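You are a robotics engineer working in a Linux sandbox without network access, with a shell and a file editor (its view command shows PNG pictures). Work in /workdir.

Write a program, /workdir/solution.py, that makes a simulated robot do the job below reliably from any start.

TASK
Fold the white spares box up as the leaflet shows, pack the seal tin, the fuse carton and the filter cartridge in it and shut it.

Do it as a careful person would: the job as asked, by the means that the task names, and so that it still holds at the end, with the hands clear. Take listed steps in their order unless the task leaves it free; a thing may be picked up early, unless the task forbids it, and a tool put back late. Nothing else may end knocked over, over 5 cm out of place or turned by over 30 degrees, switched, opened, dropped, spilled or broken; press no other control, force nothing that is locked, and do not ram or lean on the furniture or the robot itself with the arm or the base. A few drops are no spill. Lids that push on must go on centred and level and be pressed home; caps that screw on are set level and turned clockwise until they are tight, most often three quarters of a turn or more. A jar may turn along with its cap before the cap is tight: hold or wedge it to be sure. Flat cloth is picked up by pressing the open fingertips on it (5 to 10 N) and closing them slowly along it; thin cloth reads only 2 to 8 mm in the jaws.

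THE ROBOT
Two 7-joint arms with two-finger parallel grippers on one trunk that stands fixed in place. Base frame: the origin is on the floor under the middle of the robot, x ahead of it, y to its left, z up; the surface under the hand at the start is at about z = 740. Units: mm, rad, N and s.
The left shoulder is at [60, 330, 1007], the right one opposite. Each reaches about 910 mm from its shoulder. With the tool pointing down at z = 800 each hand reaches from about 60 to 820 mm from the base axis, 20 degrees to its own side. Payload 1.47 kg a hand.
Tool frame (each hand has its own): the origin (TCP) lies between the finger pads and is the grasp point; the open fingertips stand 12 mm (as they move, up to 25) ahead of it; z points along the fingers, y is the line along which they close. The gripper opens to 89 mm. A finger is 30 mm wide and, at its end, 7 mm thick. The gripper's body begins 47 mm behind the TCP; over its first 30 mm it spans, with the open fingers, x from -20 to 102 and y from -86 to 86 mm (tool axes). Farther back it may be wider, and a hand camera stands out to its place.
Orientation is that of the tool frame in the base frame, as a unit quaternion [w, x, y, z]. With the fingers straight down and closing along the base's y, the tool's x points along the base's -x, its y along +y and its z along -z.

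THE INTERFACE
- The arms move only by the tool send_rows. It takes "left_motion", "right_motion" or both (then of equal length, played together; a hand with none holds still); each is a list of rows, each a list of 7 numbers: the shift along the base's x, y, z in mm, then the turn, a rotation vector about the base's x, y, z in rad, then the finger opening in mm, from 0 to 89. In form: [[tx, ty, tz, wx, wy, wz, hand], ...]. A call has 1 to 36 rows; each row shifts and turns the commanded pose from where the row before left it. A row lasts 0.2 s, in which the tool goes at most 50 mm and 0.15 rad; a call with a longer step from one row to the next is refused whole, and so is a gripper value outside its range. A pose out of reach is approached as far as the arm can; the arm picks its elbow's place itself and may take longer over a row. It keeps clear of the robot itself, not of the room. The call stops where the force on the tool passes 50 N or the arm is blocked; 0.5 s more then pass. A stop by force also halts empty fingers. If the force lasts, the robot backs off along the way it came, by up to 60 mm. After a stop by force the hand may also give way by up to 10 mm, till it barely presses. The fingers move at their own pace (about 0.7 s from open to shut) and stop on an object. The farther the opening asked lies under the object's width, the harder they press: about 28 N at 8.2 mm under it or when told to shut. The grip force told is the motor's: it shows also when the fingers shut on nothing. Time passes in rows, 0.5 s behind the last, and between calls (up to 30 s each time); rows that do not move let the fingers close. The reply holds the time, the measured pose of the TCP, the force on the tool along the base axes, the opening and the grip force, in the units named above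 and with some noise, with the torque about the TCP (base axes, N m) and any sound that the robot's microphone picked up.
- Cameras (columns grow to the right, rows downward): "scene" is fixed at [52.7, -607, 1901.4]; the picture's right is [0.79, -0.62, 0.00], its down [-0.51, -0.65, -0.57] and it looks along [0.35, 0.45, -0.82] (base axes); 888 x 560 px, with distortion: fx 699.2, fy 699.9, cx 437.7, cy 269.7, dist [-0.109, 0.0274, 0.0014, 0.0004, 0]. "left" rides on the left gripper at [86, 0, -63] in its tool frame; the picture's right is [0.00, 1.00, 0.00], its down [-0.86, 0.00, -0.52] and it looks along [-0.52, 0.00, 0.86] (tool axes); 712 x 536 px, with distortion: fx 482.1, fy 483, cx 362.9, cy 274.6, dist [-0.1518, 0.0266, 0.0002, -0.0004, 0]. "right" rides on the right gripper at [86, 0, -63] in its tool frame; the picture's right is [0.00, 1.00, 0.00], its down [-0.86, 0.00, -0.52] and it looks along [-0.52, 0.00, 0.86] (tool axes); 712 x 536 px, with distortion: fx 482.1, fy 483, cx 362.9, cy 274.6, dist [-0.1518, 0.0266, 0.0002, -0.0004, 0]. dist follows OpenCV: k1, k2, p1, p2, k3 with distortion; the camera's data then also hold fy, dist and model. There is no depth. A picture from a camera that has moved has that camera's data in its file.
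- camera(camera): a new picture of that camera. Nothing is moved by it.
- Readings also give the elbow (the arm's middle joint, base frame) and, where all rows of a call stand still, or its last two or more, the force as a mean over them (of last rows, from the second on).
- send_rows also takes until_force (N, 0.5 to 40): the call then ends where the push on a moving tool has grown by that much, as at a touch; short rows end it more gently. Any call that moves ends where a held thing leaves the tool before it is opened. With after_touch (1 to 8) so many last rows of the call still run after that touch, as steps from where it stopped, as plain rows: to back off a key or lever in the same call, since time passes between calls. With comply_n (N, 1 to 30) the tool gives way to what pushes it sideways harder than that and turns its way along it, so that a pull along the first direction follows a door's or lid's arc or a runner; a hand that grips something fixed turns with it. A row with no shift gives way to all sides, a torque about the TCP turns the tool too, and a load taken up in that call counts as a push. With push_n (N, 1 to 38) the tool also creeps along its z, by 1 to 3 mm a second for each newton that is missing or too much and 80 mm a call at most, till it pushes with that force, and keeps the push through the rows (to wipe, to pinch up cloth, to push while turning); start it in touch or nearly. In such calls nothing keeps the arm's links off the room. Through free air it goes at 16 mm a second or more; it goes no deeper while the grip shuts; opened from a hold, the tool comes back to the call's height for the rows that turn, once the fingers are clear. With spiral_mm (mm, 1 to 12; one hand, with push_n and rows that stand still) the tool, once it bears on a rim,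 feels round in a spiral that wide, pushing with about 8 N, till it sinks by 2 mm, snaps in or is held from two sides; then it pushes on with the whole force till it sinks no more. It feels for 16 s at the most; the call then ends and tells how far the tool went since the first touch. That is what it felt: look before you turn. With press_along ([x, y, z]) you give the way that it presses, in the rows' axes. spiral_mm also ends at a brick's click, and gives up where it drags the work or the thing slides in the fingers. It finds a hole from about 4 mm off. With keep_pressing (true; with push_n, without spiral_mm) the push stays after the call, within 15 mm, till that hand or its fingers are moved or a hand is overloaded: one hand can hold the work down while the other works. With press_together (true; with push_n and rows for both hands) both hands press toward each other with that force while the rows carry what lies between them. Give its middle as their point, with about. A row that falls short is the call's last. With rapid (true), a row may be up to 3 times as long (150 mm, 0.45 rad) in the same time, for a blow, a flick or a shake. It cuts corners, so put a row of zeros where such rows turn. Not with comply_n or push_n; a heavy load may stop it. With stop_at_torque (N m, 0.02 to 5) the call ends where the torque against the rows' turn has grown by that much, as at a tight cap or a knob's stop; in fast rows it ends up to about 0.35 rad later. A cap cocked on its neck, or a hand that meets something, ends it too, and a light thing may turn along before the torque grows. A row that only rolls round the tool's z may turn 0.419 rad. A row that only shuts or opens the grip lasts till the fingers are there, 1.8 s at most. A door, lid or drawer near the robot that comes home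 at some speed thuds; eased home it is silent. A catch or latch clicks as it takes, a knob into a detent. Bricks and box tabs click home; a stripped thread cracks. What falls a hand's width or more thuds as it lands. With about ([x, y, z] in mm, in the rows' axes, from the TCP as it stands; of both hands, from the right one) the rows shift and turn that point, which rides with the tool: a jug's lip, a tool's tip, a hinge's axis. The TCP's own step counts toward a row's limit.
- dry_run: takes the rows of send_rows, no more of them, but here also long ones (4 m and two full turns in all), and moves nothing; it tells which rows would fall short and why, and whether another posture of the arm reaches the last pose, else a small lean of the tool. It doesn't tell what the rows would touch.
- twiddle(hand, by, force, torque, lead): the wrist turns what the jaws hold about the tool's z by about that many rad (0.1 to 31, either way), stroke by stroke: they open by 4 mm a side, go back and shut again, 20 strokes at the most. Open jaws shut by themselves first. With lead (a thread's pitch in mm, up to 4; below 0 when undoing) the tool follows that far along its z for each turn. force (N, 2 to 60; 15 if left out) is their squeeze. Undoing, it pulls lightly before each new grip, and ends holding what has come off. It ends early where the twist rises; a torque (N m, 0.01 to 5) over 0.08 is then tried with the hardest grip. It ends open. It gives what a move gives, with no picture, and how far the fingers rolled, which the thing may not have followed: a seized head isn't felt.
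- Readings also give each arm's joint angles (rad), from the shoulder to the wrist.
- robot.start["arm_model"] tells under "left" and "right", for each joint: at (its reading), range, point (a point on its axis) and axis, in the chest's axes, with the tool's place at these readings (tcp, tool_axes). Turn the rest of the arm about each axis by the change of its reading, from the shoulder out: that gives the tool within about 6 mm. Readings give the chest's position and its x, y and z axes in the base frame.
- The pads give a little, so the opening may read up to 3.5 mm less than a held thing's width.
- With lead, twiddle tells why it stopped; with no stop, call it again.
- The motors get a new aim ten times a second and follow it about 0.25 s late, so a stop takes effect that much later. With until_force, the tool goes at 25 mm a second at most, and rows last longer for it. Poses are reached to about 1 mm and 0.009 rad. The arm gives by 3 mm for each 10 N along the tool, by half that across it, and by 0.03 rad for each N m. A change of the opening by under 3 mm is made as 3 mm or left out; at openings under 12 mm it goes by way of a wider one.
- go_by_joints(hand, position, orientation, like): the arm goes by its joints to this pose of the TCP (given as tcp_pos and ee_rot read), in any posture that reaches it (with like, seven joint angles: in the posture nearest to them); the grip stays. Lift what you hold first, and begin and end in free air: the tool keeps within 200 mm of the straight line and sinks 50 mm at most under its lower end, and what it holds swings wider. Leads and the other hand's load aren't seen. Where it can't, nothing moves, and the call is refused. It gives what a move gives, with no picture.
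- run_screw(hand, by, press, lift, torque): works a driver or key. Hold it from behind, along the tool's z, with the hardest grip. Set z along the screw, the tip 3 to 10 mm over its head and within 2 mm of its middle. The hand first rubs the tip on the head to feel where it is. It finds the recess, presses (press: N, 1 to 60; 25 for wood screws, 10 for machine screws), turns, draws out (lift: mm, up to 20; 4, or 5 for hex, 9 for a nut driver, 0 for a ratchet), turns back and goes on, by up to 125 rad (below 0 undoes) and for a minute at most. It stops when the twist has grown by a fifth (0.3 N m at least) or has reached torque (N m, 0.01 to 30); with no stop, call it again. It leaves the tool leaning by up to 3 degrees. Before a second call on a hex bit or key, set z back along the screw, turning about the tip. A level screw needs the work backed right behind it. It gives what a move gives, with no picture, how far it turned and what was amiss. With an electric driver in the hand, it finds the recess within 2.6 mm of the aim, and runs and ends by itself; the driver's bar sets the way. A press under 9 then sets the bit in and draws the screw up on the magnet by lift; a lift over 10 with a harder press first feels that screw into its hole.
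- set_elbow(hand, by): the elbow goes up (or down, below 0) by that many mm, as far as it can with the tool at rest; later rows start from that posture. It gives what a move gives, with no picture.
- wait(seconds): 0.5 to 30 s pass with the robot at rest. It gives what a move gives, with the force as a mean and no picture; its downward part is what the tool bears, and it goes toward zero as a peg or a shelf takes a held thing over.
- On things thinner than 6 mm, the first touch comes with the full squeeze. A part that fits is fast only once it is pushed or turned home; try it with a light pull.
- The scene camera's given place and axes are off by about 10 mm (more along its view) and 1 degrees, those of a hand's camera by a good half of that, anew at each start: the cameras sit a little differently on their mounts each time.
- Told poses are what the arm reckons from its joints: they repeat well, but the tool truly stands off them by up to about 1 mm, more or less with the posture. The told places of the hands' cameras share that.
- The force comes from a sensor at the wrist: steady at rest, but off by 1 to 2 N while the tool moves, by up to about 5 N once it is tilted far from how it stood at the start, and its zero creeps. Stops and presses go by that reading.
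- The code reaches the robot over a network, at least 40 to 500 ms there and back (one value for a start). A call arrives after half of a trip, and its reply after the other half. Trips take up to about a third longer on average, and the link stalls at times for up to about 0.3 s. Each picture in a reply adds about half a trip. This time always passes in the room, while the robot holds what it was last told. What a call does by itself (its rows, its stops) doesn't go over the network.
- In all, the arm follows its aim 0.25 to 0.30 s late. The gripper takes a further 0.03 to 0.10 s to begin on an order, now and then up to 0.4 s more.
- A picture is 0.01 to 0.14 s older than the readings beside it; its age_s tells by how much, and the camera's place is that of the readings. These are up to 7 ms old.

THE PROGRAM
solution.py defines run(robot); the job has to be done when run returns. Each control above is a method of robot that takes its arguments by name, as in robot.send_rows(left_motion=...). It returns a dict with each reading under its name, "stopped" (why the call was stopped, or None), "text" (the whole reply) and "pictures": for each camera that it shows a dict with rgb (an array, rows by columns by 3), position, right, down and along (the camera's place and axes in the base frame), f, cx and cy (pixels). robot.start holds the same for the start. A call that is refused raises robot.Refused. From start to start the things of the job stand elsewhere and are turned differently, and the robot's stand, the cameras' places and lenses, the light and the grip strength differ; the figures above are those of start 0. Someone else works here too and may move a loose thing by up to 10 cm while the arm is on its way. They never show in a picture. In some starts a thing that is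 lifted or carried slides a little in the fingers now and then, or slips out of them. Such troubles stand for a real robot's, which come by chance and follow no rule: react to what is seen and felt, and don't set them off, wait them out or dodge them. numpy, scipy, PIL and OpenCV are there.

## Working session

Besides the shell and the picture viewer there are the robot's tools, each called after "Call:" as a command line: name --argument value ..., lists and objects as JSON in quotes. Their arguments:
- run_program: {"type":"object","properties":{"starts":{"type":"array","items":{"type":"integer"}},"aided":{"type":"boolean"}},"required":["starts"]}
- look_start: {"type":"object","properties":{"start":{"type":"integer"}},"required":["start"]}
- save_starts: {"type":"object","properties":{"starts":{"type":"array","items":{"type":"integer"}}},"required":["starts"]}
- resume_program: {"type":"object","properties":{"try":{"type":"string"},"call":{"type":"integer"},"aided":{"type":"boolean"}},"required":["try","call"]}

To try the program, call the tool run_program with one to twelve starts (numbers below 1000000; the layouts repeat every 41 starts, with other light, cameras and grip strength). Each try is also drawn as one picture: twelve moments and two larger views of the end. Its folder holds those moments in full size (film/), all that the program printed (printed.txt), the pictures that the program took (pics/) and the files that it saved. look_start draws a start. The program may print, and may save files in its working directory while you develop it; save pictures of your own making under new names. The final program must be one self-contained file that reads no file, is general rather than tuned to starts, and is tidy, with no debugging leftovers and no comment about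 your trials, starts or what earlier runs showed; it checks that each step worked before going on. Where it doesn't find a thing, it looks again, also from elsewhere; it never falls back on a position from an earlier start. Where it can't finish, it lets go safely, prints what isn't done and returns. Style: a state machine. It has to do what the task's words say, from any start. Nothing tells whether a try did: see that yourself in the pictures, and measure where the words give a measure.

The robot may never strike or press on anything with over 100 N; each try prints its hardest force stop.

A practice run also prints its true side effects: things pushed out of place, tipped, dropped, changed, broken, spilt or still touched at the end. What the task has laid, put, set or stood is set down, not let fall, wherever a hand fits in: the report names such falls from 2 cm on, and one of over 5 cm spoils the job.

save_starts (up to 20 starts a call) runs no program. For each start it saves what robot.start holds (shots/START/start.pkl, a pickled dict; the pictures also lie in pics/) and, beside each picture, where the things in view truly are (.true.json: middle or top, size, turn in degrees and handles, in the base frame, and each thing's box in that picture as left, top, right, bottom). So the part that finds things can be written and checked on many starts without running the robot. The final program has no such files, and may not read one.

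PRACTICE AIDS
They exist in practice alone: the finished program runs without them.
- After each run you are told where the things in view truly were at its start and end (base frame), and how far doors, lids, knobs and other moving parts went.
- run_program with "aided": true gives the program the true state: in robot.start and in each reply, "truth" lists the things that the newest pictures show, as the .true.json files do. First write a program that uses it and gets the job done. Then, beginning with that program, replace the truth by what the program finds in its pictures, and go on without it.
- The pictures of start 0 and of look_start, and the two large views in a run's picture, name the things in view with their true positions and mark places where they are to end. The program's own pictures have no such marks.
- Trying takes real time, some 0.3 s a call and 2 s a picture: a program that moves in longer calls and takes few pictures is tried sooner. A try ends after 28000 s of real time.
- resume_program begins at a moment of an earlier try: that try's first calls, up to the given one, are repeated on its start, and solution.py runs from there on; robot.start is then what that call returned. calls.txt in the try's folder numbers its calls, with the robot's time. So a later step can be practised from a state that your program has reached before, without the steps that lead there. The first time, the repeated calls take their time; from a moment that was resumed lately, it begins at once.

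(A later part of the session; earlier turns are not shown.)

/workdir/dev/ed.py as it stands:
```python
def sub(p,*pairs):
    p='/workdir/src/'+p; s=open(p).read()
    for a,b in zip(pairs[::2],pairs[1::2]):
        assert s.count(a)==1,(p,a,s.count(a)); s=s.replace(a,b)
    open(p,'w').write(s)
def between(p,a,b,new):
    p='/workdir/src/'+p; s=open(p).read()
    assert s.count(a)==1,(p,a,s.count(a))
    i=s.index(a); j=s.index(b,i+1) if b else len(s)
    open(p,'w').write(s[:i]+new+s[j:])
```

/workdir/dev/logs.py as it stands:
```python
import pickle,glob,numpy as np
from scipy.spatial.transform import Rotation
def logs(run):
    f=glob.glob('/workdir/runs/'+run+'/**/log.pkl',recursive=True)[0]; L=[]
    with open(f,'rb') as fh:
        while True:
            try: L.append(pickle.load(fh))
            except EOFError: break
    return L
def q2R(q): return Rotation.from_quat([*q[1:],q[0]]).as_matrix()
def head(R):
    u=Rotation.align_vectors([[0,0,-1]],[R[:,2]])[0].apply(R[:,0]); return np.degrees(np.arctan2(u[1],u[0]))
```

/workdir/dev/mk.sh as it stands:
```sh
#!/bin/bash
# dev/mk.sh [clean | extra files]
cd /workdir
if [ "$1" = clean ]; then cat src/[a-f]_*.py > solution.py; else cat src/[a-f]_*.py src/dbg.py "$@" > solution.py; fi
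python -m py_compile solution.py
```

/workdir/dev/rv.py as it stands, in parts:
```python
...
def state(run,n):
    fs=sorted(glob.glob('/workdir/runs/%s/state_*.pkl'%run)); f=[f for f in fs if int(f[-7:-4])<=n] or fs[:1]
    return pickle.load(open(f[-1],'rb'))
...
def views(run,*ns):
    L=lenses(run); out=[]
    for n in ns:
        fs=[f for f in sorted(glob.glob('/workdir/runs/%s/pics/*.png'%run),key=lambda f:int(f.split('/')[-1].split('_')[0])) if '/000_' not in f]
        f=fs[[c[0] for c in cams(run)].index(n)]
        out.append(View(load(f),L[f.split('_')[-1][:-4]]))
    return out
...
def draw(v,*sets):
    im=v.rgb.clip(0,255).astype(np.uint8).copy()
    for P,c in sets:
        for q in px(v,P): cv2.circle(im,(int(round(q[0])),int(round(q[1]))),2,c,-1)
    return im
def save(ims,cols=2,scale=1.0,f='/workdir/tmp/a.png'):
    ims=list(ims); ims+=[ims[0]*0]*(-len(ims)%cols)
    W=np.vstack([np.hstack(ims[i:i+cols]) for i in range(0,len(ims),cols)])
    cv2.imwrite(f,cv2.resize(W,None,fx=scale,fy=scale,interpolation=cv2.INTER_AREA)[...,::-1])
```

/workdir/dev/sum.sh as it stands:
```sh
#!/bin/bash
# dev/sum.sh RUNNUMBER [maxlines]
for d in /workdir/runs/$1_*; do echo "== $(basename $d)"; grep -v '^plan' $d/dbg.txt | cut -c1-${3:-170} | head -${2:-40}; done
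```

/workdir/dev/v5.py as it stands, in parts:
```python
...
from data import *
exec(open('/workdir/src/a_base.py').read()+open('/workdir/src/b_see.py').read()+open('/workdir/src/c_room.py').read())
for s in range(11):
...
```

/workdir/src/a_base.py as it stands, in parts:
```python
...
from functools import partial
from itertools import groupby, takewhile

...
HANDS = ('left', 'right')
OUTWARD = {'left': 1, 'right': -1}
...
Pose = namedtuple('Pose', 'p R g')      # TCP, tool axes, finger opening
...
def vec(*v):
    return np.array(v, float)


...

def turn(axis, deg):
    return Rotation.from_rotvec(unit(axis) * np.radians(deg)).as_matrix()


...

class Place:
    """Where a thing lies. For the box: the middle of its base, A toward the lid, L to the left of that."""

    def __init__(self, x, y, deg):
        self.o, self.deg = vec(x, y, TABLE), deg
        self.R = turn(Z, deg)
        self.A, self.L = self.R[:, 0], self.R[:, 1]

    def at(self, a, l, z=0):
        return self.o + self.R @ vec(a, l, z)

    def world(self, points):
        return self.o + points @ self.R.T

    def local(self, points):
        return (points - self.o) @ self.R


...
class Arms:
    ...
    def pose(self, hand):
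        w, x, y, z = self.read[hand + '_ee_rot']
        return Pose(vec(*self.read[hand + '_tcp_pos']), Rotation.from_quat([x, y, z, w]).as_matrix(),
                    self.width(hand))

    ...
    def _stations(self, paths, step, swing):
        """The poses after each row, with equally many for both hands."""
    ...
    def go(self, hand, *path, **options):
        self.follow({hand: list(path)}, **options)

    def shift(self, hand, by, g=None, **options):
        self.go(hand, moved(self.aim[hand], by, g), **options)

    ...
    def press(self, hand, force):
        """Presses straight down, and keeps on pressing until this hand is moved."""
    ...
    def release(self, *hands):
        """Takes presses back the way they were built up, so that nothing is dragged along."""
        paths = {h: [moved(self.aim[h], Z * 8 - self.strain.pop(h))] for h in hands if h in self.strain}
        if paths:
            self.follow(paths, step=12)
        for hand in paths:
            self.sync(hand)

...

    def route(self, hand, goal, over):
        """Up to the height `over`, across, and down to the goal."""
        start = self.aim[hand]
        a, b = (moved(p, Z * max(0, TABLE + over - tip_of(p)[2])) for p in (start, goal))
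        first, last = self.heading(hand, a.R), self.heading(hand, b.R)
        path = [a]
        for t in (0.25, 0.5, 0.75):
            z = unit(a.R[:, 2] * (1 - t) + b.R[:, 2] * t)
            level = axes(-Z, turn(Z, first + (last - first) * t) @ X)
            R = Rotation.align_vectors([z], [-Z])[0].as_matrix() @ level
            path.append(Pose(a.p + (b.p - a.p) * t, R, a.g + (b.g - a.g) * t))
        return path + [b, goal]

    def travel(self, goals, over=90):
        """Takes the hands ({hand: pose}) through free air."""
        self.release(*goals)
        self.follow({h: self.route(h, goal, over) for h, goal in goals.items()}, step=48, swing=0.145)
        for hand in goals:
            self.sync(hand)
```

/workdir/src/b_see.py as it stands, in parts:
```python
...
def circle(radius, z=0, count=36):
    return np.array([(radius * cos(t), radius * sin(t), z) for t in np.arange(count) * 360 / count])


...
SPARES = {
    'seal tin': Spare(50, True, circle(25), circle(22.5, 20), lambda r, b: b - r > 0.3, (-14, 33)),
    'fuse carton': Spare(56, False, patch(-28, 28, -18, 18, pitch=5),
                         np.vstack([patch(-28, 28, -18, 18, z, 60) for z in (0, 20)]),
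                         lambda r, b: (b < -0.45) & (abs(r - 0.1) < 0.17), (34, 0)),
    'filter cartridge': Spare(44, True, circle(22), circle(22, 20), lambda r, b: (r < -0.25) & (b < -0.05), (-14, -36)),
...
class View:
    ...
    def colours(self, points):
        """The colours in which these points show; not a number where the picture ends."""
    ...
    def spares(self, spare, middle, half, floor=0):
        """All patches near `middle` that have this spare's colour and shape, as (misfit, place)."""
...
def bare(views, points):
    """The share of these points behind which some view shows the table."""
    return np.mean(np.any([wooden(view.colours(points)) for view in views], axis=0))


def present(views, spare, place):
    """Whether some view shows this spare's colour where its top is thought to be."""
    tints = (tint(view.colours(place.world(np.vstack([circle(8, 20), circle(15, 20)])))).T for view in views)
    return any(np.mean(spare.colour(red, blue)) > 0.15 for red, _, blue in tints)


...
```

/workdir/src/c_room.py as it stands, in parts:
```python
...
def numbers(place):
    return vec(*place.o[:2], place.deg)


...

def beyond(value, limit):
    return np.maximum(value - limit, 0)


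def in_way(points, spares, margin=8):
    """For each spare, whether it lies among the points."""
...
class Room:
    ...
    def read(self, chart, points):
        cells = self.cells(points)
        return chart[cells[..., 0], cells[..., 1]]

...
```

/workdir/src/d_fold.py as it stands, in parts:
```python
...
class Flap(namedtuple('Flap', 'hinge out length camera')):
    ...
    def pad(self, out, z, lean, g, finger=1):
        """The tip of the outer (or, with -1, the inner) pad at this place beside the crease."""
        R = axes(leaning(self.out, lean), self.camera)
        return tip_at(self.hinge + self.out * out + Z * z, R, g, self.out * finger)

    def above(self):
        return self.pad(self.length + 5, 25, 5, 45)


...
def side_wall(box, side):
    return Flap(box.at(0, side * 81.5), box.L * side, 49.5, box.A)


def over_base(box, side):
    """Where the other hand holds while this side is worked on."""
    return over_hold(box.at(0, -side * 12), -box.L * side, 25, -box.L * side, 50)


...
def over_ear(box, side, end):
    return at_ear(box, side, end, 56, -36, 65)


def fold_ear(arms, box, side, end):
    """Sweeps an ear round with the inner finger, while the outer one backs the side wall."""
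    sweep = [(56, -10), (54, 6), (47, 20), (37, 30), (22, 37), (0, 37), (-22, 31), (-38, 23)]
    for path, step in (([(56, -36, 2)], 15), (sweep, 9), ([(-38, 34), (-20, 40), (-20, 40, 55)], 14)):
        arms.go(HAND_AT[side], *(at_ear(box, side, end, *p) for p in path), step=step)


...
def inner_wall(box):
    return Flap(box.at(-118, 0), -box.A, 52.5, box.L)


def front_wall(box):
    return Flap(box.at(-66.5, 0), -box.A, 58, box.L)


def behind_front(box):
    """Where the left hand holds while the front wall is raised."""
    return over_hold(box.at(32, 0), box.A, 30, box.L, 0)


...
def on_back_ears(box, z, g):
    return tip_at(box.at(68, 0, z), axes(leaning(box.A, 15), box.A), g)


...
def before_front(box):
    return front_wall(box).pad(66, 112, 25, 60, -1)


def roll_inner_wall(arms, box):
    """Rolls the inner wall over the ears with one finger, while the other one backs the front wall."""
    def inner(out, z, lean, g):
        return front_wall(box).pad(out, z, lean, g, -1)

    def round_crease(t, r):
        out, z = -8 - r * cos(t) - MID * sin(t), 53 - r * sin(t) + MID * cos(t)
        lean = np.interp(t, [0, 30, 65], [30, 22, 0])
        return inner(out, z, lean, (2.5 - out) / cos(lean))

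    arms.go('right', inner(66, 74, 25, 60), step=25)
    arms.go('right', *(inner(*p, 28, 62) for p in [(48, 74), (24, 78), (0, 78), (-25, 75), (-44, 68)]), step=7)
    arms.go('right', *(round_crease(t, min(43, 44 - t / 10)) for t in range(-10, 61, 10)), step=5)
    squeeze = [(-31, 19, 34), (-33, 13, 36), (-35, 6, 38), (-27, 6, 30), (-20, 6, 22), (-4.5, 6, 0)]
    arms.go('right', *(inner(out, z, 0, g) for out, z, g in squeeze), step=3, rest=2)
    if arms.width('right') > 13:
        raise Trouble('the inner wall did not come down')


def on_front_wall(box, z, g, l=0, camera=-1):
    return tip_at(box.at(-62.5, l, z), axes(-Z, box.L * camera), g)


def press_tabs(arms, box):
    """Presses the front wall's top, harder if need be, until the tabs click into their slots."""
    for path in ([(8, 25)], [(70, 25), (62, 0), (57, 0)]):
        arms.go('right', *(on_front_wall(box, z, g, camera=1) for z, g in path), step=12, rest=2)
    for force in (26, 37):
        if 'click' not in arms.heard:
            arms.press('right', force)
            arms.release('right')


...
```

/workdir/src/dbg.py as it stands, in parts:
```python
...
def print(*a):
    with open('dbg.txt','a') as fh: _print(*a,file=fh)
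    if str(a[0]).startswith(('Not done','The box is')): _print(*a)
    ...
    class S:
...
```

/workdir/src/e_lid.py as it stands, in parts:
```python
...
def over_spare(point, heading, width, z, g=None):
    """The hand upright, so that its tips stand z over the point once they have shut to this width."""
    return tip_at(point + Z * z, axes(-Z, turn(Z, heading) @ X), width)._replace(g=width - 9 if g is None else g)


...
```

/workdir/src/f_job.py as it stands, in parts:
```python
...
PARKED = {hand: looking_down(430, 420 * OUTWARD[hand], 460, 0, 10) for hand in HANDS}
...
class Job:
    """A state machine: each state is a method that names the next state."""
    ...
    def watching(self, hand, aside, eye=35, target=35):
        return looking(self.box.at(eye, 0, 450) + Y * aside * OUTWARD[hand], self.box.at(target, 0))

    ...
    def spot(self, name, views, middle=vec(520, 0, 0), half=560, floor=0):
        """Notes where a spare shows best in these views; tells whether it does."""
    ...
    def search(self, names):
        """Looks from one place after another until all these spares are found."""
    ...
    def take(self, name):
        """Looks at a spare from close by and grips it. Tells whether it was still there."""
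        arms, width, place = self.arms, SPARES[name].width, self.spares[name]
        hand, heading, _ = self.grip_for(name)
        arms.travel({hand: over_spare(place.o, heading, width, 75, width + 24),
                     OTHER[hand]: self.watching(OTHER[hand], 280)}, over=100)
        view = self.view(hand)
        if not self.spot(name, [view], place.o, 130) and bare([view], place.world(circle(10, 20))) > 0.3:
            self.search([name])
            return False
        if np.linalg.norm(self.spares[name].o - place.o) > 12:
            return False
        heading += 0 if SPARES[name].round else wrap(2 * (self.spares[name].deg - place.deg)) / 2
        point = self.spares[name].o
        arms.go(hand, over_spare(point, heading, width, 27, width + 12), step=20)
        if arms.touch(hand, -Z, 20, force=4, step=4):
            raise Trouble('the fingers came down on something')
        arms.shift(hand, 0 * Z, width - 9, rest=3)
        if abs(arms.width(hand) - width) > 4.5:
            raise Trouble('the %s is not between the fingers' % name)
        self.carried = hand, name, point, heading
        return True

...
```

```bash
cd /workdir && dev/sum.sh 050 80
```

```text
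== 050_start0
survey #13 t31 err 0,0,0.2 @449,150,6
raise_sides #46 t100  LBE=-11 LFE=-11 LS=78 RBE=-8 RFE=-8 RS=77 @450,151,6
inspect_tray #53 t112 err 0,1,0.3 
fold_ears #86 t189  LBE=79 LFE=79 LS=79 RBE=84 RFE=80 RS=78 @453,154,6
inspect_tray #93 t209 err 1,1,0.7 @452,154,6
raise_front #114 t256  FW=41 IW=12 LFE=80 LS=76 RS=76 WT=32 @454,154,6
inspect_tray #120 t265 err 1,-0,0.7 @452,155,6
roll_front #138 t311  BW=3 FW=90 IW=112 LBE=91 LFE=90 LS=90 RBE=94 RFE=90 RS=92 WT=68 @451,155,7 TILT2
inspect_tray #149 t327 err 4,-3,1.8 FW=51 IW=66 LBE=78 LFE=79 LS=79 RBE=83 RFE=80 RS=78 WT=39 @430,96,-22 TILT6
Trouble in inspect_tray: the box is not where it was left
inspect_tray #157 t340 err 9,-9,2.5 
roll_front #166 t364  BW=5 FW=68 IW=79 LBE=79 LFE=83 LS=77 RBE=142 RFE=86 RLW=1 RS=77 WT=20 @462,108,-21 TILT4
Trouble in roll_front: the inner wall did not come down
inspect_tray #176 t383 err 8,-24,6.3 BW=3 FW=51 IW=66 LFE=79 LS=78 RBE=84 RFE=80 RS=73 WT=26 @446,101,-22 TILT6
roll_front #185 t407  BW=10 FW=61 IW=75 LBE=110 LFE=81 LS=76 lid=4 RBE=141 RLW=4 RS=76 @480,95,-21 TILT3
Trouble in roll_front: the inner wall did not come down
inspect_tray #200 t432 err 4,-5,2.5 BW=4 FW=51 IW=66 LBE=79 LFE=79 LS=74 lid=3 RBE=84 RLW=1 RS=72 WT=28 @447,91,-20 TILT5
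Trouble in inspect_tray: the box is not where it was left
inspect_tray #213 t451 err 4,-3,1.9 
Trouble in inspect_tray: the box is not where it was left
inspect_tray #226 t470 err 4,4,-0.5 
Trouble in inspect_tray: the box is not where it was left
inspect_tray #239 t490 err 4,-5,2.4 
Trouble in inspect_tray: the box is not where it was left
Giving up at inspect_tray.
Not done: folding the box, packing the spares, shutting the lid.
== 050_start1
survey #13 t29 err 1,-0,-0.1 @456,159,-14
drag #24 t50  @473,141,-2
inspect_tray #29 t56 err 2,1,-0.2 
raise_sides #61 t117  LBE=-8 LFE=-8 LS=77 RBE=-7 RFE=-7 RS=76 @476,142,-2
inspect_tray #68 t127 err 2,1,0.0 
fold_ears #100 t200  LBE=82 LFE=79 RBE=81 RFE=78 RS=77 @479,142,-2
inspect_tray #107 t212 err 2,1,0.5 @478,142,-2
raise_front #130 t256  FW=40 IW=10 LS=75 RFE=79 RS=74 WT=34 @480,142,-2
inspect_tray #136 t264 err 2,1,0.0 FW=39 @478,143,-2
roll_front #156 t303  FW=90 IW=108 LBE=89 LFE=90 LS=92 RBE=86 RFE=90 RS=92 WT=70 @480,144,-2
inspect_tray #162 t311 err 2,1,-0.2 IW=107 LBE=82 RBE=82 RS=91 @479,145,-2
roll_front #181 t348  LBE=95 RBE=93 RS=90 @484,146,-3
   STOP #183 stopped in row 12 (right hand): the force on the tool passed its limit at 52 N (the readin ['locate', 'look', 'travel']
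inspect_tray #183 t353 err -1,3,1.8 LBE=82 LS=91 RBE=82 RS=89 @482,143,-4
Trouble in inspect_tray: the arm was stopped stopped in row 12 (right hand): the force on the tool passed its limit at 52 N (the readings are from after the stop) (hand o
inspect_tray #191 t365 err 1,0,0.2 
   heard #205 click, click ['press_tabs', 'press']
roll_front #206 t397  FW=89 IW=91 LBE=93 LS=92 RBE=93 RS=91 WT=88 @485,142,-4
   STOP #208 stopped in row 11 (left hand): the force on the tool passed its limit at 71 N (the reading ['locate', 'look', 'travel']
inspect_tray #208 t401 err 0,4,1.2 LBE=82 RBE=82 RS=90 @483,139,-5
Trouble in inspect_tray: the arm was stopped stopped in row 11 (left hand): the force on the tool passed its limit at 71 N (the readings are from after the stop) (hand on
inspect_tray #216 t416 err 1,-0,0.2 
pack #229 t438  
pack #233 t446  
pack #237 t454  
pack #241 t463  
pack #245 t471  
pack #249 t480  
pack #253 t488  
pack #257 t496  
pack #261 t505  
pack #265 t513  
pack #269 t521  
pack #273 t530  
Giving up at pack.
Not done: packing the spares, shutting the lid.
== 050_start2
survey #13 t28 err -1,-1,0.5 @550,147,-9
drag #25 t48  @462,160,-3
inspect_tray #30 t54 err 0,-1,0.0 
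drag #43 t74  @440,159,-2
inspect_tray #48 t80 err 1,0,0.5 
raise_sides #81 t140  LBE=-9 LFE=-9 LS=77 RBE=-9 RFE=-9 RS=76 @441,159,-1
inspect_tray #88 t150 err 1,-0,-0.2 @440,159,-1
fold_ears #121 t218  LBE=78 LFE=78 LS=78 RBE=79 RFE=79 RS=77 @442,160,-1
inspect_tray #128 t229 err 1,-0,0.1 
raise_front #150 t270  FW=40 IW=8 LS=74 RS=74 WT=36 @444,160,-1
inspect_tray #156 t278 err 2,0,-0.1 FW=39 @442,160,-1
roll_front #173 t312  BW=2 FW=90 IW=116 LBE=84 LFE=90 LS=92 RBE=88 RFE=90 RS=92 WT=63 TILT3
   STOP #176 stopped in row 12 (right hand): the force on the tool passed its limit at 50 N (the readin ['locate', 'look', 'travel']
inspect_tray #176 t317 err 24,11,4.9 FW=52 IW=65 LBE=78 LFE=81 LS=82 RBE=78 RFE=82 RS=81 WT=45 @420,149,-6
Trouble in inspect_tray: the arm was stopped stopped in row 12 (right hand): the force on the tool passed its limit at 50 N (the readings are from after the stop) (hand o
inspect_tray #184 t332 err 2,0,0.6 
roll_front #203 t368  BW=2 FW=90 IW=111 LBE=93 LFE=90 LS=92 RBE=92 RFE=90 RS=88 WT=69 @420,143,-6 TILT2
   heard #206 thud ['look', 'travel']
   STOP #206 stopped in row 12 (left hand): the force on the tool passed its limit at 64 N (the reading ['locate', 'look', 'travel']
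inspect_tray #206 t374 err 25,43,19.6 FW=52 IW=65 LBE=76 LFE=81 LS=81 RBE=78 RFE=81 RS=81 WT=44 @397,106,-25
Trouble in inspect_tray: the arm was stopped stopped in row 12 (left hand): the force on the tool passed its limit at 64 N (the readings are from after the stop) (hand on
inspect_tray #214 t390 err 3,-0,-0.1 
Trouble in inspect_tray: the box is not where it was left
inspect_tray #222 t402 err 2,-1,-0.1 
   STOP #223 stopped in row 9 (right hand): the force on the tool passed its limit at 62 N (the reading ['roll_front', 'travel']
roll_front #223 t405  
Trouble in roll_front: the arm was stopped stopped in row 9 (right hand): the force on the tool passed its limit at 62 N (the readings are from after the stop) (hand on t
inspect_tray #232 t417 err 2,-1,-0.1 
   STOP #233 stopped in row 9 (right hand): the force on the tool passed its limit at 53 N (the reading ['roll_front', 'travel']
roll_front #233 t420  
Trouble in roll_front: the arm was stopped stopped in row 9 (right hand): the force on the tool passed its limit at 53 N (the readings are from after the stop) (hand on t
inspect_tray #242 t433 err 2,-1,-0.1 
Giving up at roll_front.
Not done: folding the box, packing the spares, shutting the lid.
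== 050_start4
survey #13 t27 err -0,-1,-0.1 @507,108,-18
drag #25 t46  @491,110,-9
inspect_tray #30 t51 err 0,-0,-0.3 
drag #43 t70  @484,111,-6
inspect_tray #48 t75 err 0,-1,0.4 
raise_sides #82 t132  LBE=-9 LFE=-9 LS=77 RBE=-7 RFE=-7 RS=76 @485,112,-5
inspect_tray #89 t142 err 1,-1,-0.4 
   STOP #99 stopped in row 6 (right hand): the force on the tool passed its limit at 50 N (the reading ['fold_ears', 'fold_ear']
fold_ears #99 t160  LFE=126 LS=71 RS=75 @482,116,-5
Trouble in fold_ears: the arm was stopped stopped in row 6 (right hand): the force on the tool passed its limit at 50 N (the readings are from after the stop); the comman
inspect_tray #108 t174 err 2,-1,0.3 LBE=-7 LFE=78 LS=60 RS=74 @437,131,-16
Trouble in inspect_tray: the box is not where it was left
inspect_tray #116 t185 err 2,-1,0.3 
fold_ears #145 t242  LBE=78 LS=77 RBE=82 RFE=79 RS=76 @439,131,-16
inspect_tray #152 t250 err 1,-1,0.1 @439,132,-16
   STOP #153 stopped in row 11 (left hand): the force on the tool passed its limit at 56 N (the reading ['raise_front', 'travel']
raise_front #153 t254  
Trouble in raise_front: the arm was stopped stopped in row 11 (left hand): the force on the tool passed its limit at 56 N (the readings are from after the stop) (hand on 
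inspect_tray #162 t267 err 1,-1,0.1 
   STOP #163 stopped in row 11 (left hand): the force on the tool passed its limit at 57 N (the reading ['raise_front', 'travel']
raise_front #163 t270  
Trouble in raise_front: the arm was stopped stopped in row 11 (left hand): the force on the tool passed its limit at 57 N (the readings are from after the stop) (hand on 
inspect_tray #172 t284 err 1,-1,0.1 
   STOP #173 stopped in row 11 (left hand): the force on the tool passed its limit at 57 N (the reading ['raise_front', 'travel']
raise_front #173 t287  
Trouble in raise_front: the arm was stopped stopped in row 11 (left hand): the force on the tool passed its limit at 57 N (the readings are from after the stop) (hand on 
inspect_tray #182 t300 err 1,-1,0.1 
Giving up at raise_front.
Not done: folding the box, packing the spares, shutting the lid.
```

```bash
cd /workdir && cat dev/clear.py; grep -h "^Trouble.*stopped" runs/050_*/dbg.txt | cut -c1-300 | sort | uniq | head -5; for s in 0 1 2 4; do echo $s; python dev/clear.py runs/050_start$s 10; done
```

```text
# hand-hand clearance from a run's log.pkl
import sys,pickle,glob,numpy as np
exec(open('/workdir/dev/geo.py').read())
f=glob.glob(sys.argv[1]+'/**/log.pkl',recursive=True)[0]; L=[]
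with open(f,'rb') as fh:
    while True:
        try: L.append(pickle.load(fh))
        except EOFError: break
last=None; lim=float(sys.argv[2]) if len(sys.argv)>2 else 15
for n,name,kw,r in L:
    if name=='send_rows' and last:
        P={h:[np.array(last[h+'_tcp_pos']),q2R(last[h+'_ee_rot']),last[h+'_width']] for h in('left','right')}
        N=max(len(kw.get(h+'_motion',[])) for h in P); best=(99,)
        for i in range(N):
            for h in P:
                if h+'_motion' in kw:
                    w=kw[h+'_motion'][i]; P[h]=[P[h][0]+w[:3],Rot.from_rotvec(w[3:6]).as_matrix()@P[h][1],w[6]]
            c=clearance(hand_world(P['left']),hand_world(P['right']),lim)
            if c[0]<best[0]: best=(*c,i,N)
        if best[0]<lim: print(n,best)
    if 'left_tcp_pos' in r: last=r
Trouble in fold_ears: the arm was stopped stopped in row 6 (right hand): the force on the tool passed its limit at 50 N (the readings are from after the stop); the commanded pose is now the measured one
Trouble in inspect_tray: the arm was stopped stopped in row 11 (left hand): the force on the tool passed its limit at 71 N (the readings are from after the stop) (hand on the other arm); the commanded pose is now the measured one
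Trouble in inspect_tray: the arm was stopped stopped in row 12 (left hand): the force on the tool passed its limit at 64 N (the readings are from after the stop) (hand on the other arm); the commanded pose is now the measured one
Trouble in inspect_tray: the arm was stopped stopped in row 12 (right hand): the force on the tool passed its limit at 50 N (the readings are from after the stop) (hand on the other arm); the commanded pose is now the measured one
Trouble in inspect_tray: the arm was stopped stopped in row 12 (right hand): the force on the tool passed its limit at 52 N (the readings are from after the stop) (hand on the other arm); the commanded pose is now the measured one
0
116 (9.9, 'bbox', 'cam', 9, 20)
140 (0.0, 'bbox', 'cam', 7, 20)
158 (0.0, 'body', 'cam', 5, 14)
169 (1.9, 'bbox', 'cam', 5, 17)
177 (0.0, 'body', 'cam', 5, 14)
188 (7.5, 'bbox', 'cam', 5, 17)
1
108 (6.2, 'bbox', 'cam', 7, 19)
132 (0.0, 'bbox', 'cam', 10, 20)
158 (0.0, 'bbox', 'cam', 6, 19)
183 (0.0, 'bbox', 'cam', 6, 19)
184 (0.0, 'body', 'cam', 0, 14)
208 (0.0, 'bbox', 'cam', 6, 19)
209 (3.5, 'bbox', 'cam', 1, 14)
2
129 (7.5, 'bbox', 'cam', 8, 19)
152 (0.0, 'bbox', 'cam', 10, 20)
176 (0.0, 'bbox', 'cam', 6, 19)
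177 (0.0, 'body', 'cam', 0, 14)
206 (0.0, 'bbox', 'cam', 7, 20)
207 (0.0, 'bbox', 'cam', 0, 14)
223 (0.0, 'body', 'cam', 5, 14)
224 (0.0, 'body', 'cam', 0, 3)
225 (0.0, 'body', 'cam', 0, 14)
233 (0.0, 'body', 'cam', 5, 14)
234 (0.0, 'body', 'cam', 0, 3)
235 (0.0, 'body', 'cam', 0, 14)
4
153 (0.0, 'bbox', 'cam', 6, 17)
154 (1.8, 'body', 'cam', 0, 3)
155 (0.0, 'bbox', 'cam', 0, 14)
163 (0.0, 'bbox', 'cam', 6, 17)
164 (1.6, 'body', 'cam', 0, 3)
165 (0.0, 'bbox', 'cam', 0, 14)
173 (0.0, 'bbox', 'cam', 6, 17)
174 (2.8, 'body', 'cam', 0, 3)
175 (0.0, 'bbox', 'cam', 0, 14)
```

```bash
cd /workdir && python dev/log.py 050_start0 121 141; python dev/log.py 050_start1 143 157;  python dev/log.py 050_start2 160 176; python dev/log.py 050_start4 94 101
```

```text
121 t271 roll_front.travel |l 67,-0,79 f=-0,-1,0 w88.9 |r -160,1,100 f=0,0,1 w59.3   | 
123 t273 roll_front.hold_sides |l 68,-0,60 f=-0,-1,0 w88.9   | 
124 t280 roll_front.hold_sides |l 68,-1,51 f=-0,-1,3 w69.0   | FW=40 LFE=82 LS=86 RS=84
125 t282 hold_sides.press |l 70,-0,44 f=-1,-0,7 w71.0   | FW=38 LBE=77 LFE=88 LS=92 RBE=82 RFE=88 RS=91 TILT1
126 t283 roll_front.roll_inner_wall |r -160,1,61 f=0,0,1 w59.3   | RS=92
127 t287 roll_front.roll_inner_wall |r -50,-0,54 f=-1,0,2 w62.0   | FW=90 IW=19 LBE=79 LFE=90 RBE=86 RFE=90 WT=55 TILT1
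128 t290 roll_front.roll_inner_wall |r -53,0,21 f=1,-0,3 w30.4   | IW=75 LBE=80 RBE=88 WT=71 @453,154,6
129 t295 roll_front.roll_inner_wall |r -62,-1,6 f=1,-0,0 w9.4   | IW=111 LBE=82 RBE=91 WT=70 @454,155,7 TILT1
130 t296 roll_front.press_tabs |r -62,-0,9 f=2,-0,0 w25.7   | BW=2 FW=89 IW=104 WT=65 @453,155,7 TILT2
131 t300 roll_front.press_tabs |r -65,-1,56 f=-2,-0,-4 w15.2   | BW=14 IW=108 LBE=84 LS=90 RBE=87 RS=91 WT=61 @441,153,7 TILT14
132 t302 press_tabs.press |r -64,-1,31 f=-1,2,-4 w10.5   | BW=3 FW=90 IW=110 LBE=90 RBE=92 RS=92 WT=69 @450,155,7 TILT3
133 t304 press_tabs.press |r -62,2,24 f=-6,-10,25 w9.4   | LBE=93 RBE=95 WT=70 @454,157,6
134 t305 press_tabs.press |r -61,2,24 f=3,6,19 w9.4   | LS=91 @455,158,6
135 t307 press_tabs.release |r -63,-1,29 f=-0,1,-3 w9.8   | IW=112 LBE=90 LS=90 RBE=93 WT=68 @452,155,7 TILT2
136 t308 press_tabs.press |r -61,3,23 f=-5,-7,28 w9.4   | LBE=94 RBE=96 @455,158,6
137 t310 press_tabs.press |r -61,3,23 f=0,1,32 w9.4   | IW=111 WT=69
138 t311 press_tabs.release |r -64,-0,29 f=-1,1,-3 w9.8   | IW=112 LBE=91 RBE=94 WT=68 @451,155,7 TILT2
139 t313 travel.release |l 68,-1,42 f=-0,-3,-1 w70.6   | LBE=92 LS=88 RBE=97 @453,157,8 TILT1
140 t318 look.travel |l -69,97,340 f=0,-1,-1 w88.9 |r -91,-90,342 f=0,1,1 w88.5   | FW=51 IW=66 LBE=78 LFE=79 LS=79 RBE=83 RFE=80 RS=78 WT=39 @430,96,-22 TILT6
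141 t319 look.settle |l -69,98,340 f=0,-1,-0 w88.9   | 
143 t280 roll_front.roll_inner_wall |r -51,0,54 f=-1,1,2 w61.9   | FW=90 IW=15 LBE=83 LFE=90 RBE=82 RFE=90 WT=58
144 t283 roll_front.roll_inner_wall |r -54,1,21 f=0,3,1 w31.3 STOP  | FW=89 IW=49 LBE=84 RBE=83 WT=94
145 t284 roll_front.roll_inner_wall |r -54,1,21 f=-0,3,2 w31.3   | 
146 t288 roll_front.roll_inner_wall |r -64,0,5 f=-3,-1,-0 w9.4   | FW=90 IW=110 LBE=88 RBE=85 WT=70 @479,143,-2
147 t290 roll_front.press_tabs |r -62,0,9 f=-0,0,-0 w25.2   | IW=109 @480,143,-2
148 t292 roll_front.press_tabs |r -62,0,57 f=-0,1,0 w0.0   | 
149 t294 press_tabs.press |r -62,1,55 f=-4,-11,26 w0.0   | IW=108
150 t295 press_tabs.press |r -62,0,55 f=2,6,21 w0.0   | RBE=86
151 t296 press_tabs.press |r -62,0,55 f=-3,-4,29 w0.0   | @480,144,-2
152 t298 press_tabs.release |r -63,-0,60 f=-0,0,-0 w0.0   | RBE=85
153 t299 press_tabs.press |r -62,2,55 f=-6,-14,31 w0.0   | LBE=89 RBE=86
154 t300 press_tabs.press |r -63,2,55 f=2,5,30 w0.0   | IW=107
155 t302 press_tabs.press |r -62,2,55 f=-2,-4,39 w0.0   | WT=71
156 t303 press_tabs.release |r -63,0,59 f=-0,0,0 w0.0   | IW=108 WT=70
157 t304 travel.release |l 68,-0,43 f=1,0,3 w70.6   | IW=107 LBE=88 RBE=85 @479,145,-2
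160 t287 roll_front.hold_sides |l 68,0,50 f=-0,0,2 w67.3   | FW=36 LBE=77 LFE=81 LS=86 RFE=80 RS=85 @442,161,-1
161 t288 hold_sides.press |l 70,1,44 f=-0,1,7 w68.7   | FW=35 LBE=76 LFE=88 LS=92 RBE=77 RFE=88 RS=92 TILT1
162 t289 roll_front.roll_inner_wall |r -160,-0,61 f=-1,0,0 w59.8   | 
163 t293 roll_front.roll_inner_wall |r -50,0,54 f=-1,-0,1 w62.9   | FW=90 IW=12 LBE=77 LFE=90 RBE=79 RFE=90 WT=62
164 t296 roll_front.roll_inner_wall |r -54,0,21 f=-0,1,2 w30.9   | IW=59 LBE=78 RBE=81 WT=86 @442,160,-1
165 t300 roll_front.roll_inner_wall |r -64,0,5 f=-3,0,0 w9.2   | IW=110 LBE=79 RBE=83 WT=70 @443,160,-1 TILT1
166 t301 roll_front.press_tabs |r -61,0,8 f=1,1,1 w24.8   | FW=89 IW=100 WT=68
167 t304 roll_front.press_tabs |r -65,0,57 f=-3,-1,0 w9.5   | BW=6 FW=90 IW=118 LS=91 RBE=84 WT=60 @437,161,-1 TILT6
168 t305 press_tabs.press |r -64,1,44 f=-6,-8,20 w9.2   | IW=114 LBE=82 LS=92 RBE=87 WT=66 @443,162,-1
169 t306 press_tabs.press |r -64,2,44 f=-2,1,23 w9.2   | 
170 t308 press_tabs.release |r -63,-0,51 f=-0,1,-1 w9.2   | BW=3 IW=117 LBE=83 RBE=88 WT=62 @441,161,-1 TILT3
171 t309 press_tabs.press |r -64,1,44 f=-7,-12,28 w9.2   | IW=115 RBE=87 WT=65 @443,162,-1
172 t311 press_tabs.press |r -64,2,43 f=0,3,30 w9.2   | IW=114 RBE=88 WT=66
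173 t312 press_tabs.release |r -63,0,49 f=0,1,-2 w9.5   | BW=2 IW=116 LBE=84 WT=63 @442,160,-1 TILT3
174 t313 travel.release |l 69,-0,43 f=0,1,2 w69.7 STOP  | IW=117
175 t314 travel.release |l 70,1,60 f=-0,0,-0 w68.7   | IW=116 LBE=78 RBE=79 WT=64 @443,160,-1 TILT2
176 t317 look.travel |l -8,52,237 f=-0,0,1 w83.0 |r -66,-49,238 f=-0,0,1 w55.8 STOP  | FW=52 IW=65 LFE=81 LS=82 RBE=78 RFE=82 RS=81 WT=45 @420,149,-6
94 t149 hold.press |r 2,-12,9 f=-5,-7,26 w53.2   | @485,113,-5
95 t150 hold.press |r 1,-12,9 f=-1,1,23 w52.4   | 
96 t152 fold_ears.travel |l -119,147,67 f=0,1,0 w12.0   | 
97 t154 fold_ears.fold_ear |l -119,123,7 f=0,1,0 w12.0   | 
98 t158 fold_ears.fold_ear |l -24,73,9 f=-0,-0,0 w32.9   | LFE=153 LS=69
99 t160 fold_ears.fold_ear |l -42,69,28 f=0,1,2 w51.6 STOP  | LFE=126 LS=71 RS=75 @482,116,-5
100 t161 back_off.release |r 3,-7,33 f=1,-0,-0 w49.6   | 
101 t166 back_off.travel |l -137,297,358 f=0,0,0 w86.8 |r -60,-538,359 f=0,-0,0 w86.8   | LBE=-7 LFE=78 LS=60 @437,131,-16
```

```bash
cd /workdir && cat dev/geo.py | head -70; python dev/log.py 050_start1 217 240; for s in 1; do grep -h "plan\|pack" runs/050_start$s/dbg.txt | head -5; done
```

```text
# offline geometry: hand model, box model, clearance
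import numpy as np, itertools
exec(open('/workdir/dev/lib.py').read())
def _box(x0,x1,y0,y1,z0,z1): return np.array(list(itertools.product((x0,x1),(y0,y1),(z0,z1))),float)
def hand_parts(g):
    t=tipz(g); h=g/2; P={}
    ky=np.interp(g,[0,45,89],[52,71,86]); kz=np.interp(g,[0,45,89],[-38,-50,-66])
    for s,n in ((1,'+'),(-1,'-')):
        M=np.array([1,s,1])
        P['finger'+n]=np.vstack([_box(-15,15,h,h+7,t-38,t),_box(-8,8,h,h+13,t-38,t-8)])*M
        P['link'+n]=np.array([[x,y,z] for x in(-14,14) for y,z in((h+2,t-38),(h+16,t-44),(ky,kz+3),(ky,kz-5),(45,-70),(12,-50))])*M
    P['body']=np.vstack([_box(-28,28,-53,53,-48,-60),_box(-37,37,-45,45,-150,-140)])
    P['bbox']=_box(-58,-30,-18,18,-118,-76)
    P['cam']=np.array([[x,y,z] for y in(-16,16) for x,z in((68,-72),(88,-59),(110,-85),(88,-100))],float)
    P['stalk']=np.array([[x,y,z] for y in(-8,8) for x,z in((78,-82),(85,-95),(33,-110),(33,-125))],float)
    P['wrist']=np.array([[40*cd(a),40*sd(a),z] for a in range(0,360,45) for z in(-150,-290)])
    return P
def hand_world(pose):
    p,R,g=pose; return {k:v@R.T+p for k,v in hand_parts(g).items()}
def gjk(A,B):
    """distance between convex hulls (0 if they overlap)"""
    from scipy.optimize import nnls
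    D=(A[:,None]-B[None]).reshape(-1,3)
    w,_=nnls(np.vstack([D.T,np.full(len(D),1e3)]),np.array([0,0,0,1e3]))
    return float(np.linalg.norm(D.T@w/w.sum()))
def clearance(PA,PB,far=60):
    best=(far,None,None)
    for a,A in PA.items():
        for b,B in PB.items():
            gap=np.maximum(A.min(0)-B.max(0),B.min(0)-A.max(0)).clip(0)
            if np.linalg.norm(gap)>=best[0]: continue
            d=gjk(A,B)
            if d<best[0]: best=(round(d,1),a,b)
    return best
217 t420 take.travel |l -18,218,357 f=-1,-0,0 w87.1 |r -106,-256,80 f=-0,0,-0 w72.7   | 
219 t422 pack.take |r -109,-259,29 f=-0,0,-0 w61.6   | 
220 t424 take.touch |r -109,-258,9 f=-0,1,0 w61.6   | 
221 t426 take.shift |r -109,-259,7 f=-0,1,0 w49.3   | tin@355,-110,10
222 t430 pack.carry |r -13,33,71 f=0,1,0 w49.3   | tin@475,172,75
224 t432 set_down.carry |r -14,34,35 f=0,1,-0 w49.3   | tin@475,173,39
225 t435 set_down.touch |r -14,33,9 f=-0,1,0 w49.3 STOP  | tin@475,173,13
226 t436 set_down.shift |r -14,33,11 f=-0,1,0 w56.9   | 
227 t438 pack.set_down |r -14,33,101 f=-0,1,0 w88.9   | 
230 t441 take.travel |l -19,219,358 f=-1,-0,0 w87.1 |r 166,-254,81 f=0,1,-0 w79.9   | 
232 t446 search.travel |l -131,271,358 f=-0,0,-0 w87.1 |r 20,-257,328 f=-0,1,-0 w88.9   | 
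234 t450 take.travel |l -18,218,357 f=-1,-0,-0 w87.1 |r 165,-258,81 f=-0,1,0 w79.9   | 
236 t454 search.travel |l -130,271,358 f=-0,-0,-0 w87.1 |r 21,-257,329 f=-0,1,0 w88.9   | 
238 t458 take.travel |l -18,220,358 f=-1,0,-0 w87.1 |r 165,-258,81 f=-0,1,0 w79.2   | 
240 t463 search.travel |l -130,272,359 f=-0,0,-0 w87.1 |r 20,-258,329 f=-1,1,-0 w88.6   | 
plan #13 t29  
plan #29 t56  
pack #229 t438  
pack #233 t446  
pack #237 t454  
```

```bash
cd /workdir && cat > tmp/t.py <<'E'
exec(open('/workdir/dev/rv.py').read())
run='050_start1'
vs=views(run,231,233); S=state(run,233); print(S['spares'])
ims=[]
for v in vs:
    f=list(v.spares(SPARES['fuse carton'],vec(629,-131,0),130))
    if f: m,p=min(f,key=lambda t:t[0]); print(round(m,2),numbers(p).round(0))
    pl=Place(*S['spares']['fuse carton'])
    P=pl.world(circle(10,20)); print(bare([v],P), v.colours(P)[::6].round())
    ims.append(draw(v,(P,(255,0,0))))
save(ims,2,0.9)
E
python tmp/t.py
```

```text
{'seal tin': array([473.10251666, 172.97680768,  85.22273736]), 'fuse carton': array([ 626.84141212, -131.51631118,   78.        ]), 'filter cartridge': array([551.10021543, -97.1796092 ,   0.        ])}
0.4444444444444444 [[224. 218. 175.]
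 [220. 205. 137.]
 [111. 111. 115.]
 [221. 205. 144.]
 [223. 224. 205.]
 [221. 221. 205.]]
0.89 [ 627. -131.   78.]
0.0 [[232. 197.  54.]
 [215. 191.  93.]
 [214. 188.  95.]
 [231. 197.  53.]
 [131. 114.  42.]
 [193. 169.  75.]]
```

View /workdir/tmp/a.png

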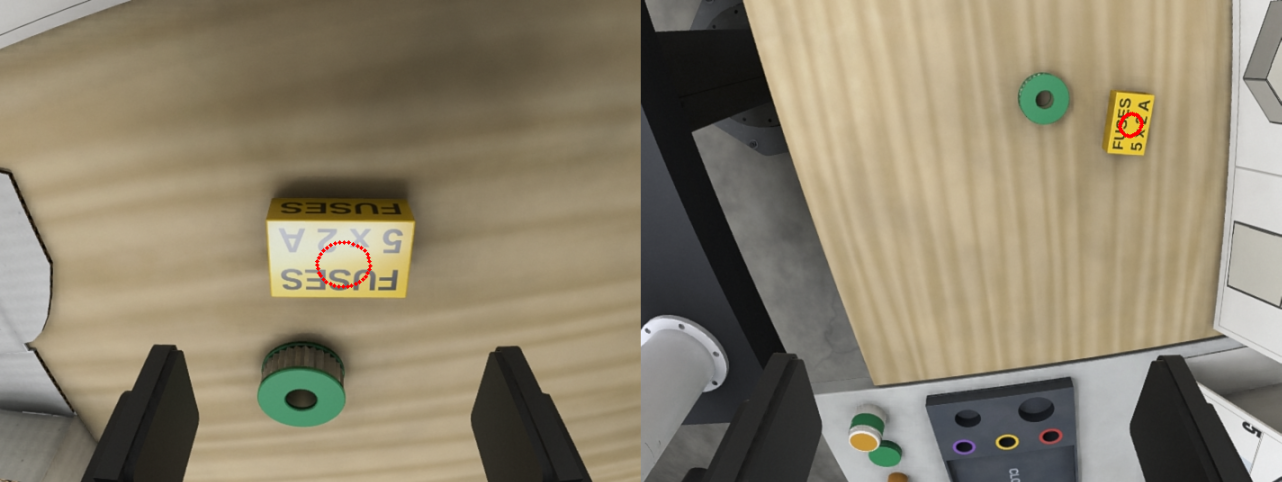

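```bash
cd /workdir && cat > tmp/e.py <<'E'
exec(open('/workdir/dev/ed.py').read())
sub('a_base.py','''class Place:''','''def hand_balls(pose):
    """Middles and radii of balls that cover a hand, its camera and its wrist."""
    finger = [(pose.g / 2 + 4, 8, 16), (pose.g / 2 + 8, -18, 18), (pose.g / 2.7 + 38, -50, 18), (25, -68, 32)]
    balls = np.array([*((0, side * y, z, radius) for side in (1, -1) for y, z, radius in finger),
                      *((0, 0, z, 46) for z in range(-100, -290, -45)),
                      (-44, 0, -97, 28), (60, 0, -103, 18), (89, 0, -80, 28)])
    return pose.p + balls[:, :3] @ pose.R.T, balls[:, 3]


def clearance(one, other):
    (p, r), (q, s) = hand_balls(one), hand_balls(other)
    return np.min(np.linalg.norm(p[:, None] - q, axis=-1) - r[:, None] - s)


class Place:''','''def turn(axis''','''def beyond(value, limit):
    return np.maximum(value - limit, 0)


def turn(axis''','''    def route(self, hand, goal, over):
        """Up to the height `over`, across, and down to the goal."""
''','''    def route(self, hand, goal, over, wide):
        """Up to the height `over`, across in a bow that is so wide, and down to the goal."""
''','''            path.append(Pose(a.p + (b.p - a.p) * t, R, a.g + (b.g - a.g) * t))
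        return path + [b, goal]
''','''            bow = vec(0, OUTWARD[hand], 0.5) * wide
            path.append(Pose(a.p + (b.p - a.p) * t + bow, R, a.g + (b.g - a.g) * t))
        return path + [b, goal]

    def risk(self, plan):
        """A cost that grows as the hands come near each other in these moves."""
        now, cost = dict(self.aim), 0
        for paths in plan:
            for poses in zip(*self._stations(paths, 30, 0.15).values()):
                now.update(zip(paths, poses))
                cost += beyond(22, clearance(*now.values())) ** 2
        return cost
''','''        """Takes the hands ({hand: pose}) through free air."""
        self.release(*goals)
        self.follow({h: self.route(h, goal, over) for h, goal in goals.items()}, step=48, swing=0.145)
''','''        """Takes the hands ({hand: pose}) through free air: together or in turn, whichever keeps them apart."""
        self.release(*goals)
        plans = []
        for wide in (0, 100):
            routes = {h: self.route(h, goal, over, wide) for h, goal in goals.items()}
            plans += [[routes], *([{h: routes[h]} for h in order] for order in permutations(routes))]
        for paths in plans[np.argmin([self.risk(plan) + 50 * rank for rank, plan in enumerate(plans)])]:
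            self.follow(paths, step=48, swing=0.145)
''','import groupby, takewhile','import groupby, permutations, takewhile')
sub('c_room.py','''def beyond(value, limit):
    return np.maximum(value - limit, 0)


''','')
sub('d_fold.py',"([(-38, 34), (-20, 40), (-20, 40, 55)], 14)","([(-52, 26), (-78, 26), (-78, 26, 55)], 14)",
"round_crease(t, min(43, 44 - t / 10))","round_crease(t, 37 + t / 12)",
'''    for path in ([(8, 25)], [(70, 25), (62, 0), (57, 0)]):
''','''    arms.press('right', 30)
    arms.release('right')
    for path in ([(8, 45)], [(72, 45), (68, 25), (62, 0), (57, 0)]):
''')
sub('f_job.py','''        view = self.view(hand)
        if not self.spot(name, [view], place.o, 130) and bare([view], place.world(circle(10, 20))) > 0.3:
            self.search([name])
            return False
''','''        if not self.spot(name, [self.view(hand)], place.o, 130):
            arms.shift(hand, turn(Z, heading) @ vec(-80, 0, 70), 89)
            view = self.view(hand)
            if not self.spot(name, [view], place.o, 130) and not present([view], SPARES[name], place):
                self.search([name])
                return False
''','''        arms.go(hand, over_spare(point, heading, width, 27, width + 12), step=20)
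''','''        arms.go(hand, *(over_spare(point, heading, width, z, width + 12) for z in (70, 27)), step=20)
''')
E
python tmp/e.py; cat > tmp/t.py <<'E'
exec(open('/workdir/dev/rv.py').read())
import time
class Rb:
    Refused=Exception
    start={h+k:v for h in HANDS for k,v in (('_ee_rot',[0,0,1,0]),('_tcp_pos',[400,0,1000]),('_width',89))}
job=Job(Rb()); arms=job.arms
def follow(paths,**k):
    st=arms._stations(paths,10,0.05); now=dict(arms.aim)
    for ps in zip(*st.values()):
        now.update(zip(paths,ps)); rec.append(clearance(*now.values()))
    arms.aim.update(now); used.append(''.join(h[0] for h in paths)+str(len(ps:=list(st.values())[0])))
arms.follow=follow; arms.sync=lambda h:None
for bx in ((440,150,0),(440,130,-16),(450,150,12),(400,106,-25),(480,40,0)):
    box=job.box=Place(*bx)
    W={h:job.watching(h,125,-70,35) for h in HANDS}
    S={'watch':W,'side+':{'left':side_wall(box,1).above(),'right':over_base(box,1)},'side-':{'right':side_wall(box,-1).above(),'left':over_base(box,-1)},
    'ear+':{'left':over_ear(box,1,-1),'right':over_base(box,1)},'ear-':{'right':over_ear(box,-1,-1),'left':over_base(box,-1)},
    'front':{'right':inner_wall(box).above(),'left':behind_front(box)},'front2':{'right':front_wall(box).pad(60,100,20,65),'left':behind_front(box)},
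    'roll':{'right':before_front(box),'left':on_back_ears(box,80,89)},'roll2':{'right':on_front_wall(box,60,0,camera=1),'left':on_back_ears(box,55,70)},'park':PARKED}
    out=[]
    for a,b,over in (('watch','side-',90),('side-','side+',90),('side+','watch',130),('ear+','ear-',90),('watch','front',90),('front2','watch',130),('watch','roll',120),('roll2','watch',130),('roll2','park',200)):
        arms.aim=dict(S[a]); rec=[]; used=[]; t=time.time(); arms.travel(S[b],over); out.append('%s>%s %.0f %s'%(a,b,min(rec),'+'.join(used)))
    print(bx,' | '.join(out),round(time.time()-t,2))
E
python tmp/t.py
```

```text
(440, 150, 0) watch>side- 40 rl46 | side->side+ 51 lr50 | side+>watch 40 lr50 | ear+>ear- 115 rl46 | watch>front 39 l50+r48 | front2>watch 34 r39+l54 | watch>roll 22 rl41 | roll2>watch 28 r48+l37 | roll2>park 27 lr76 0.04
(440, 130, -16) watch>side- 42 rl42 | side->side+ 51 lr50 | side+>watch 41 lr56 | ear+>ear- 115 rl46 | watch>front 24 l46+r40 | front2>watch 16 r35+l50 | watch>roll 42 rl47 | roll2>watch 16 r40+l41 | roll2>park 33 r75+l56 0.02
(450, 150, 12) watch>side- 41 rl48 | side->side+ 51 lr50 | side+>watch 41 lr48 | ear+>ear- 115 rl46 | watch>front 41 l54+r52 | front2>watch 41 r43+l58 | watch>roll 34 rl45 | roll2>watch 33 r52+l37 | roll2>park 37 lr76 0.02
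(400, 106, -25) watch>side- 43 rl40 | side->side+ 51 lr50 | side+>watch 41 lr56 | ear+>ear- 115 rl46 | watch>front 15 l42+r38 | front2>watch 31 lr56 | watch>roll 44 rl47 | roll2>watch 33 r48+l51 | roll2>park 33 r75+l56 0.02
(480, 40, 0) watch>side- 40 rl46 | side->side+ 51 lr50 | side+>watch 40 lr50 | ear+>ear- 115 rl46 | watch>front 39 l50+r48 | front2>watch 34 r39+l54 | watch>roll 22 rl41 | roll2>watch 28 r48+l37 | roll2>park 27 lr68 0.02
```

```bash
cd /workdir && dev/mk.sh
```

```text
(no output)
```

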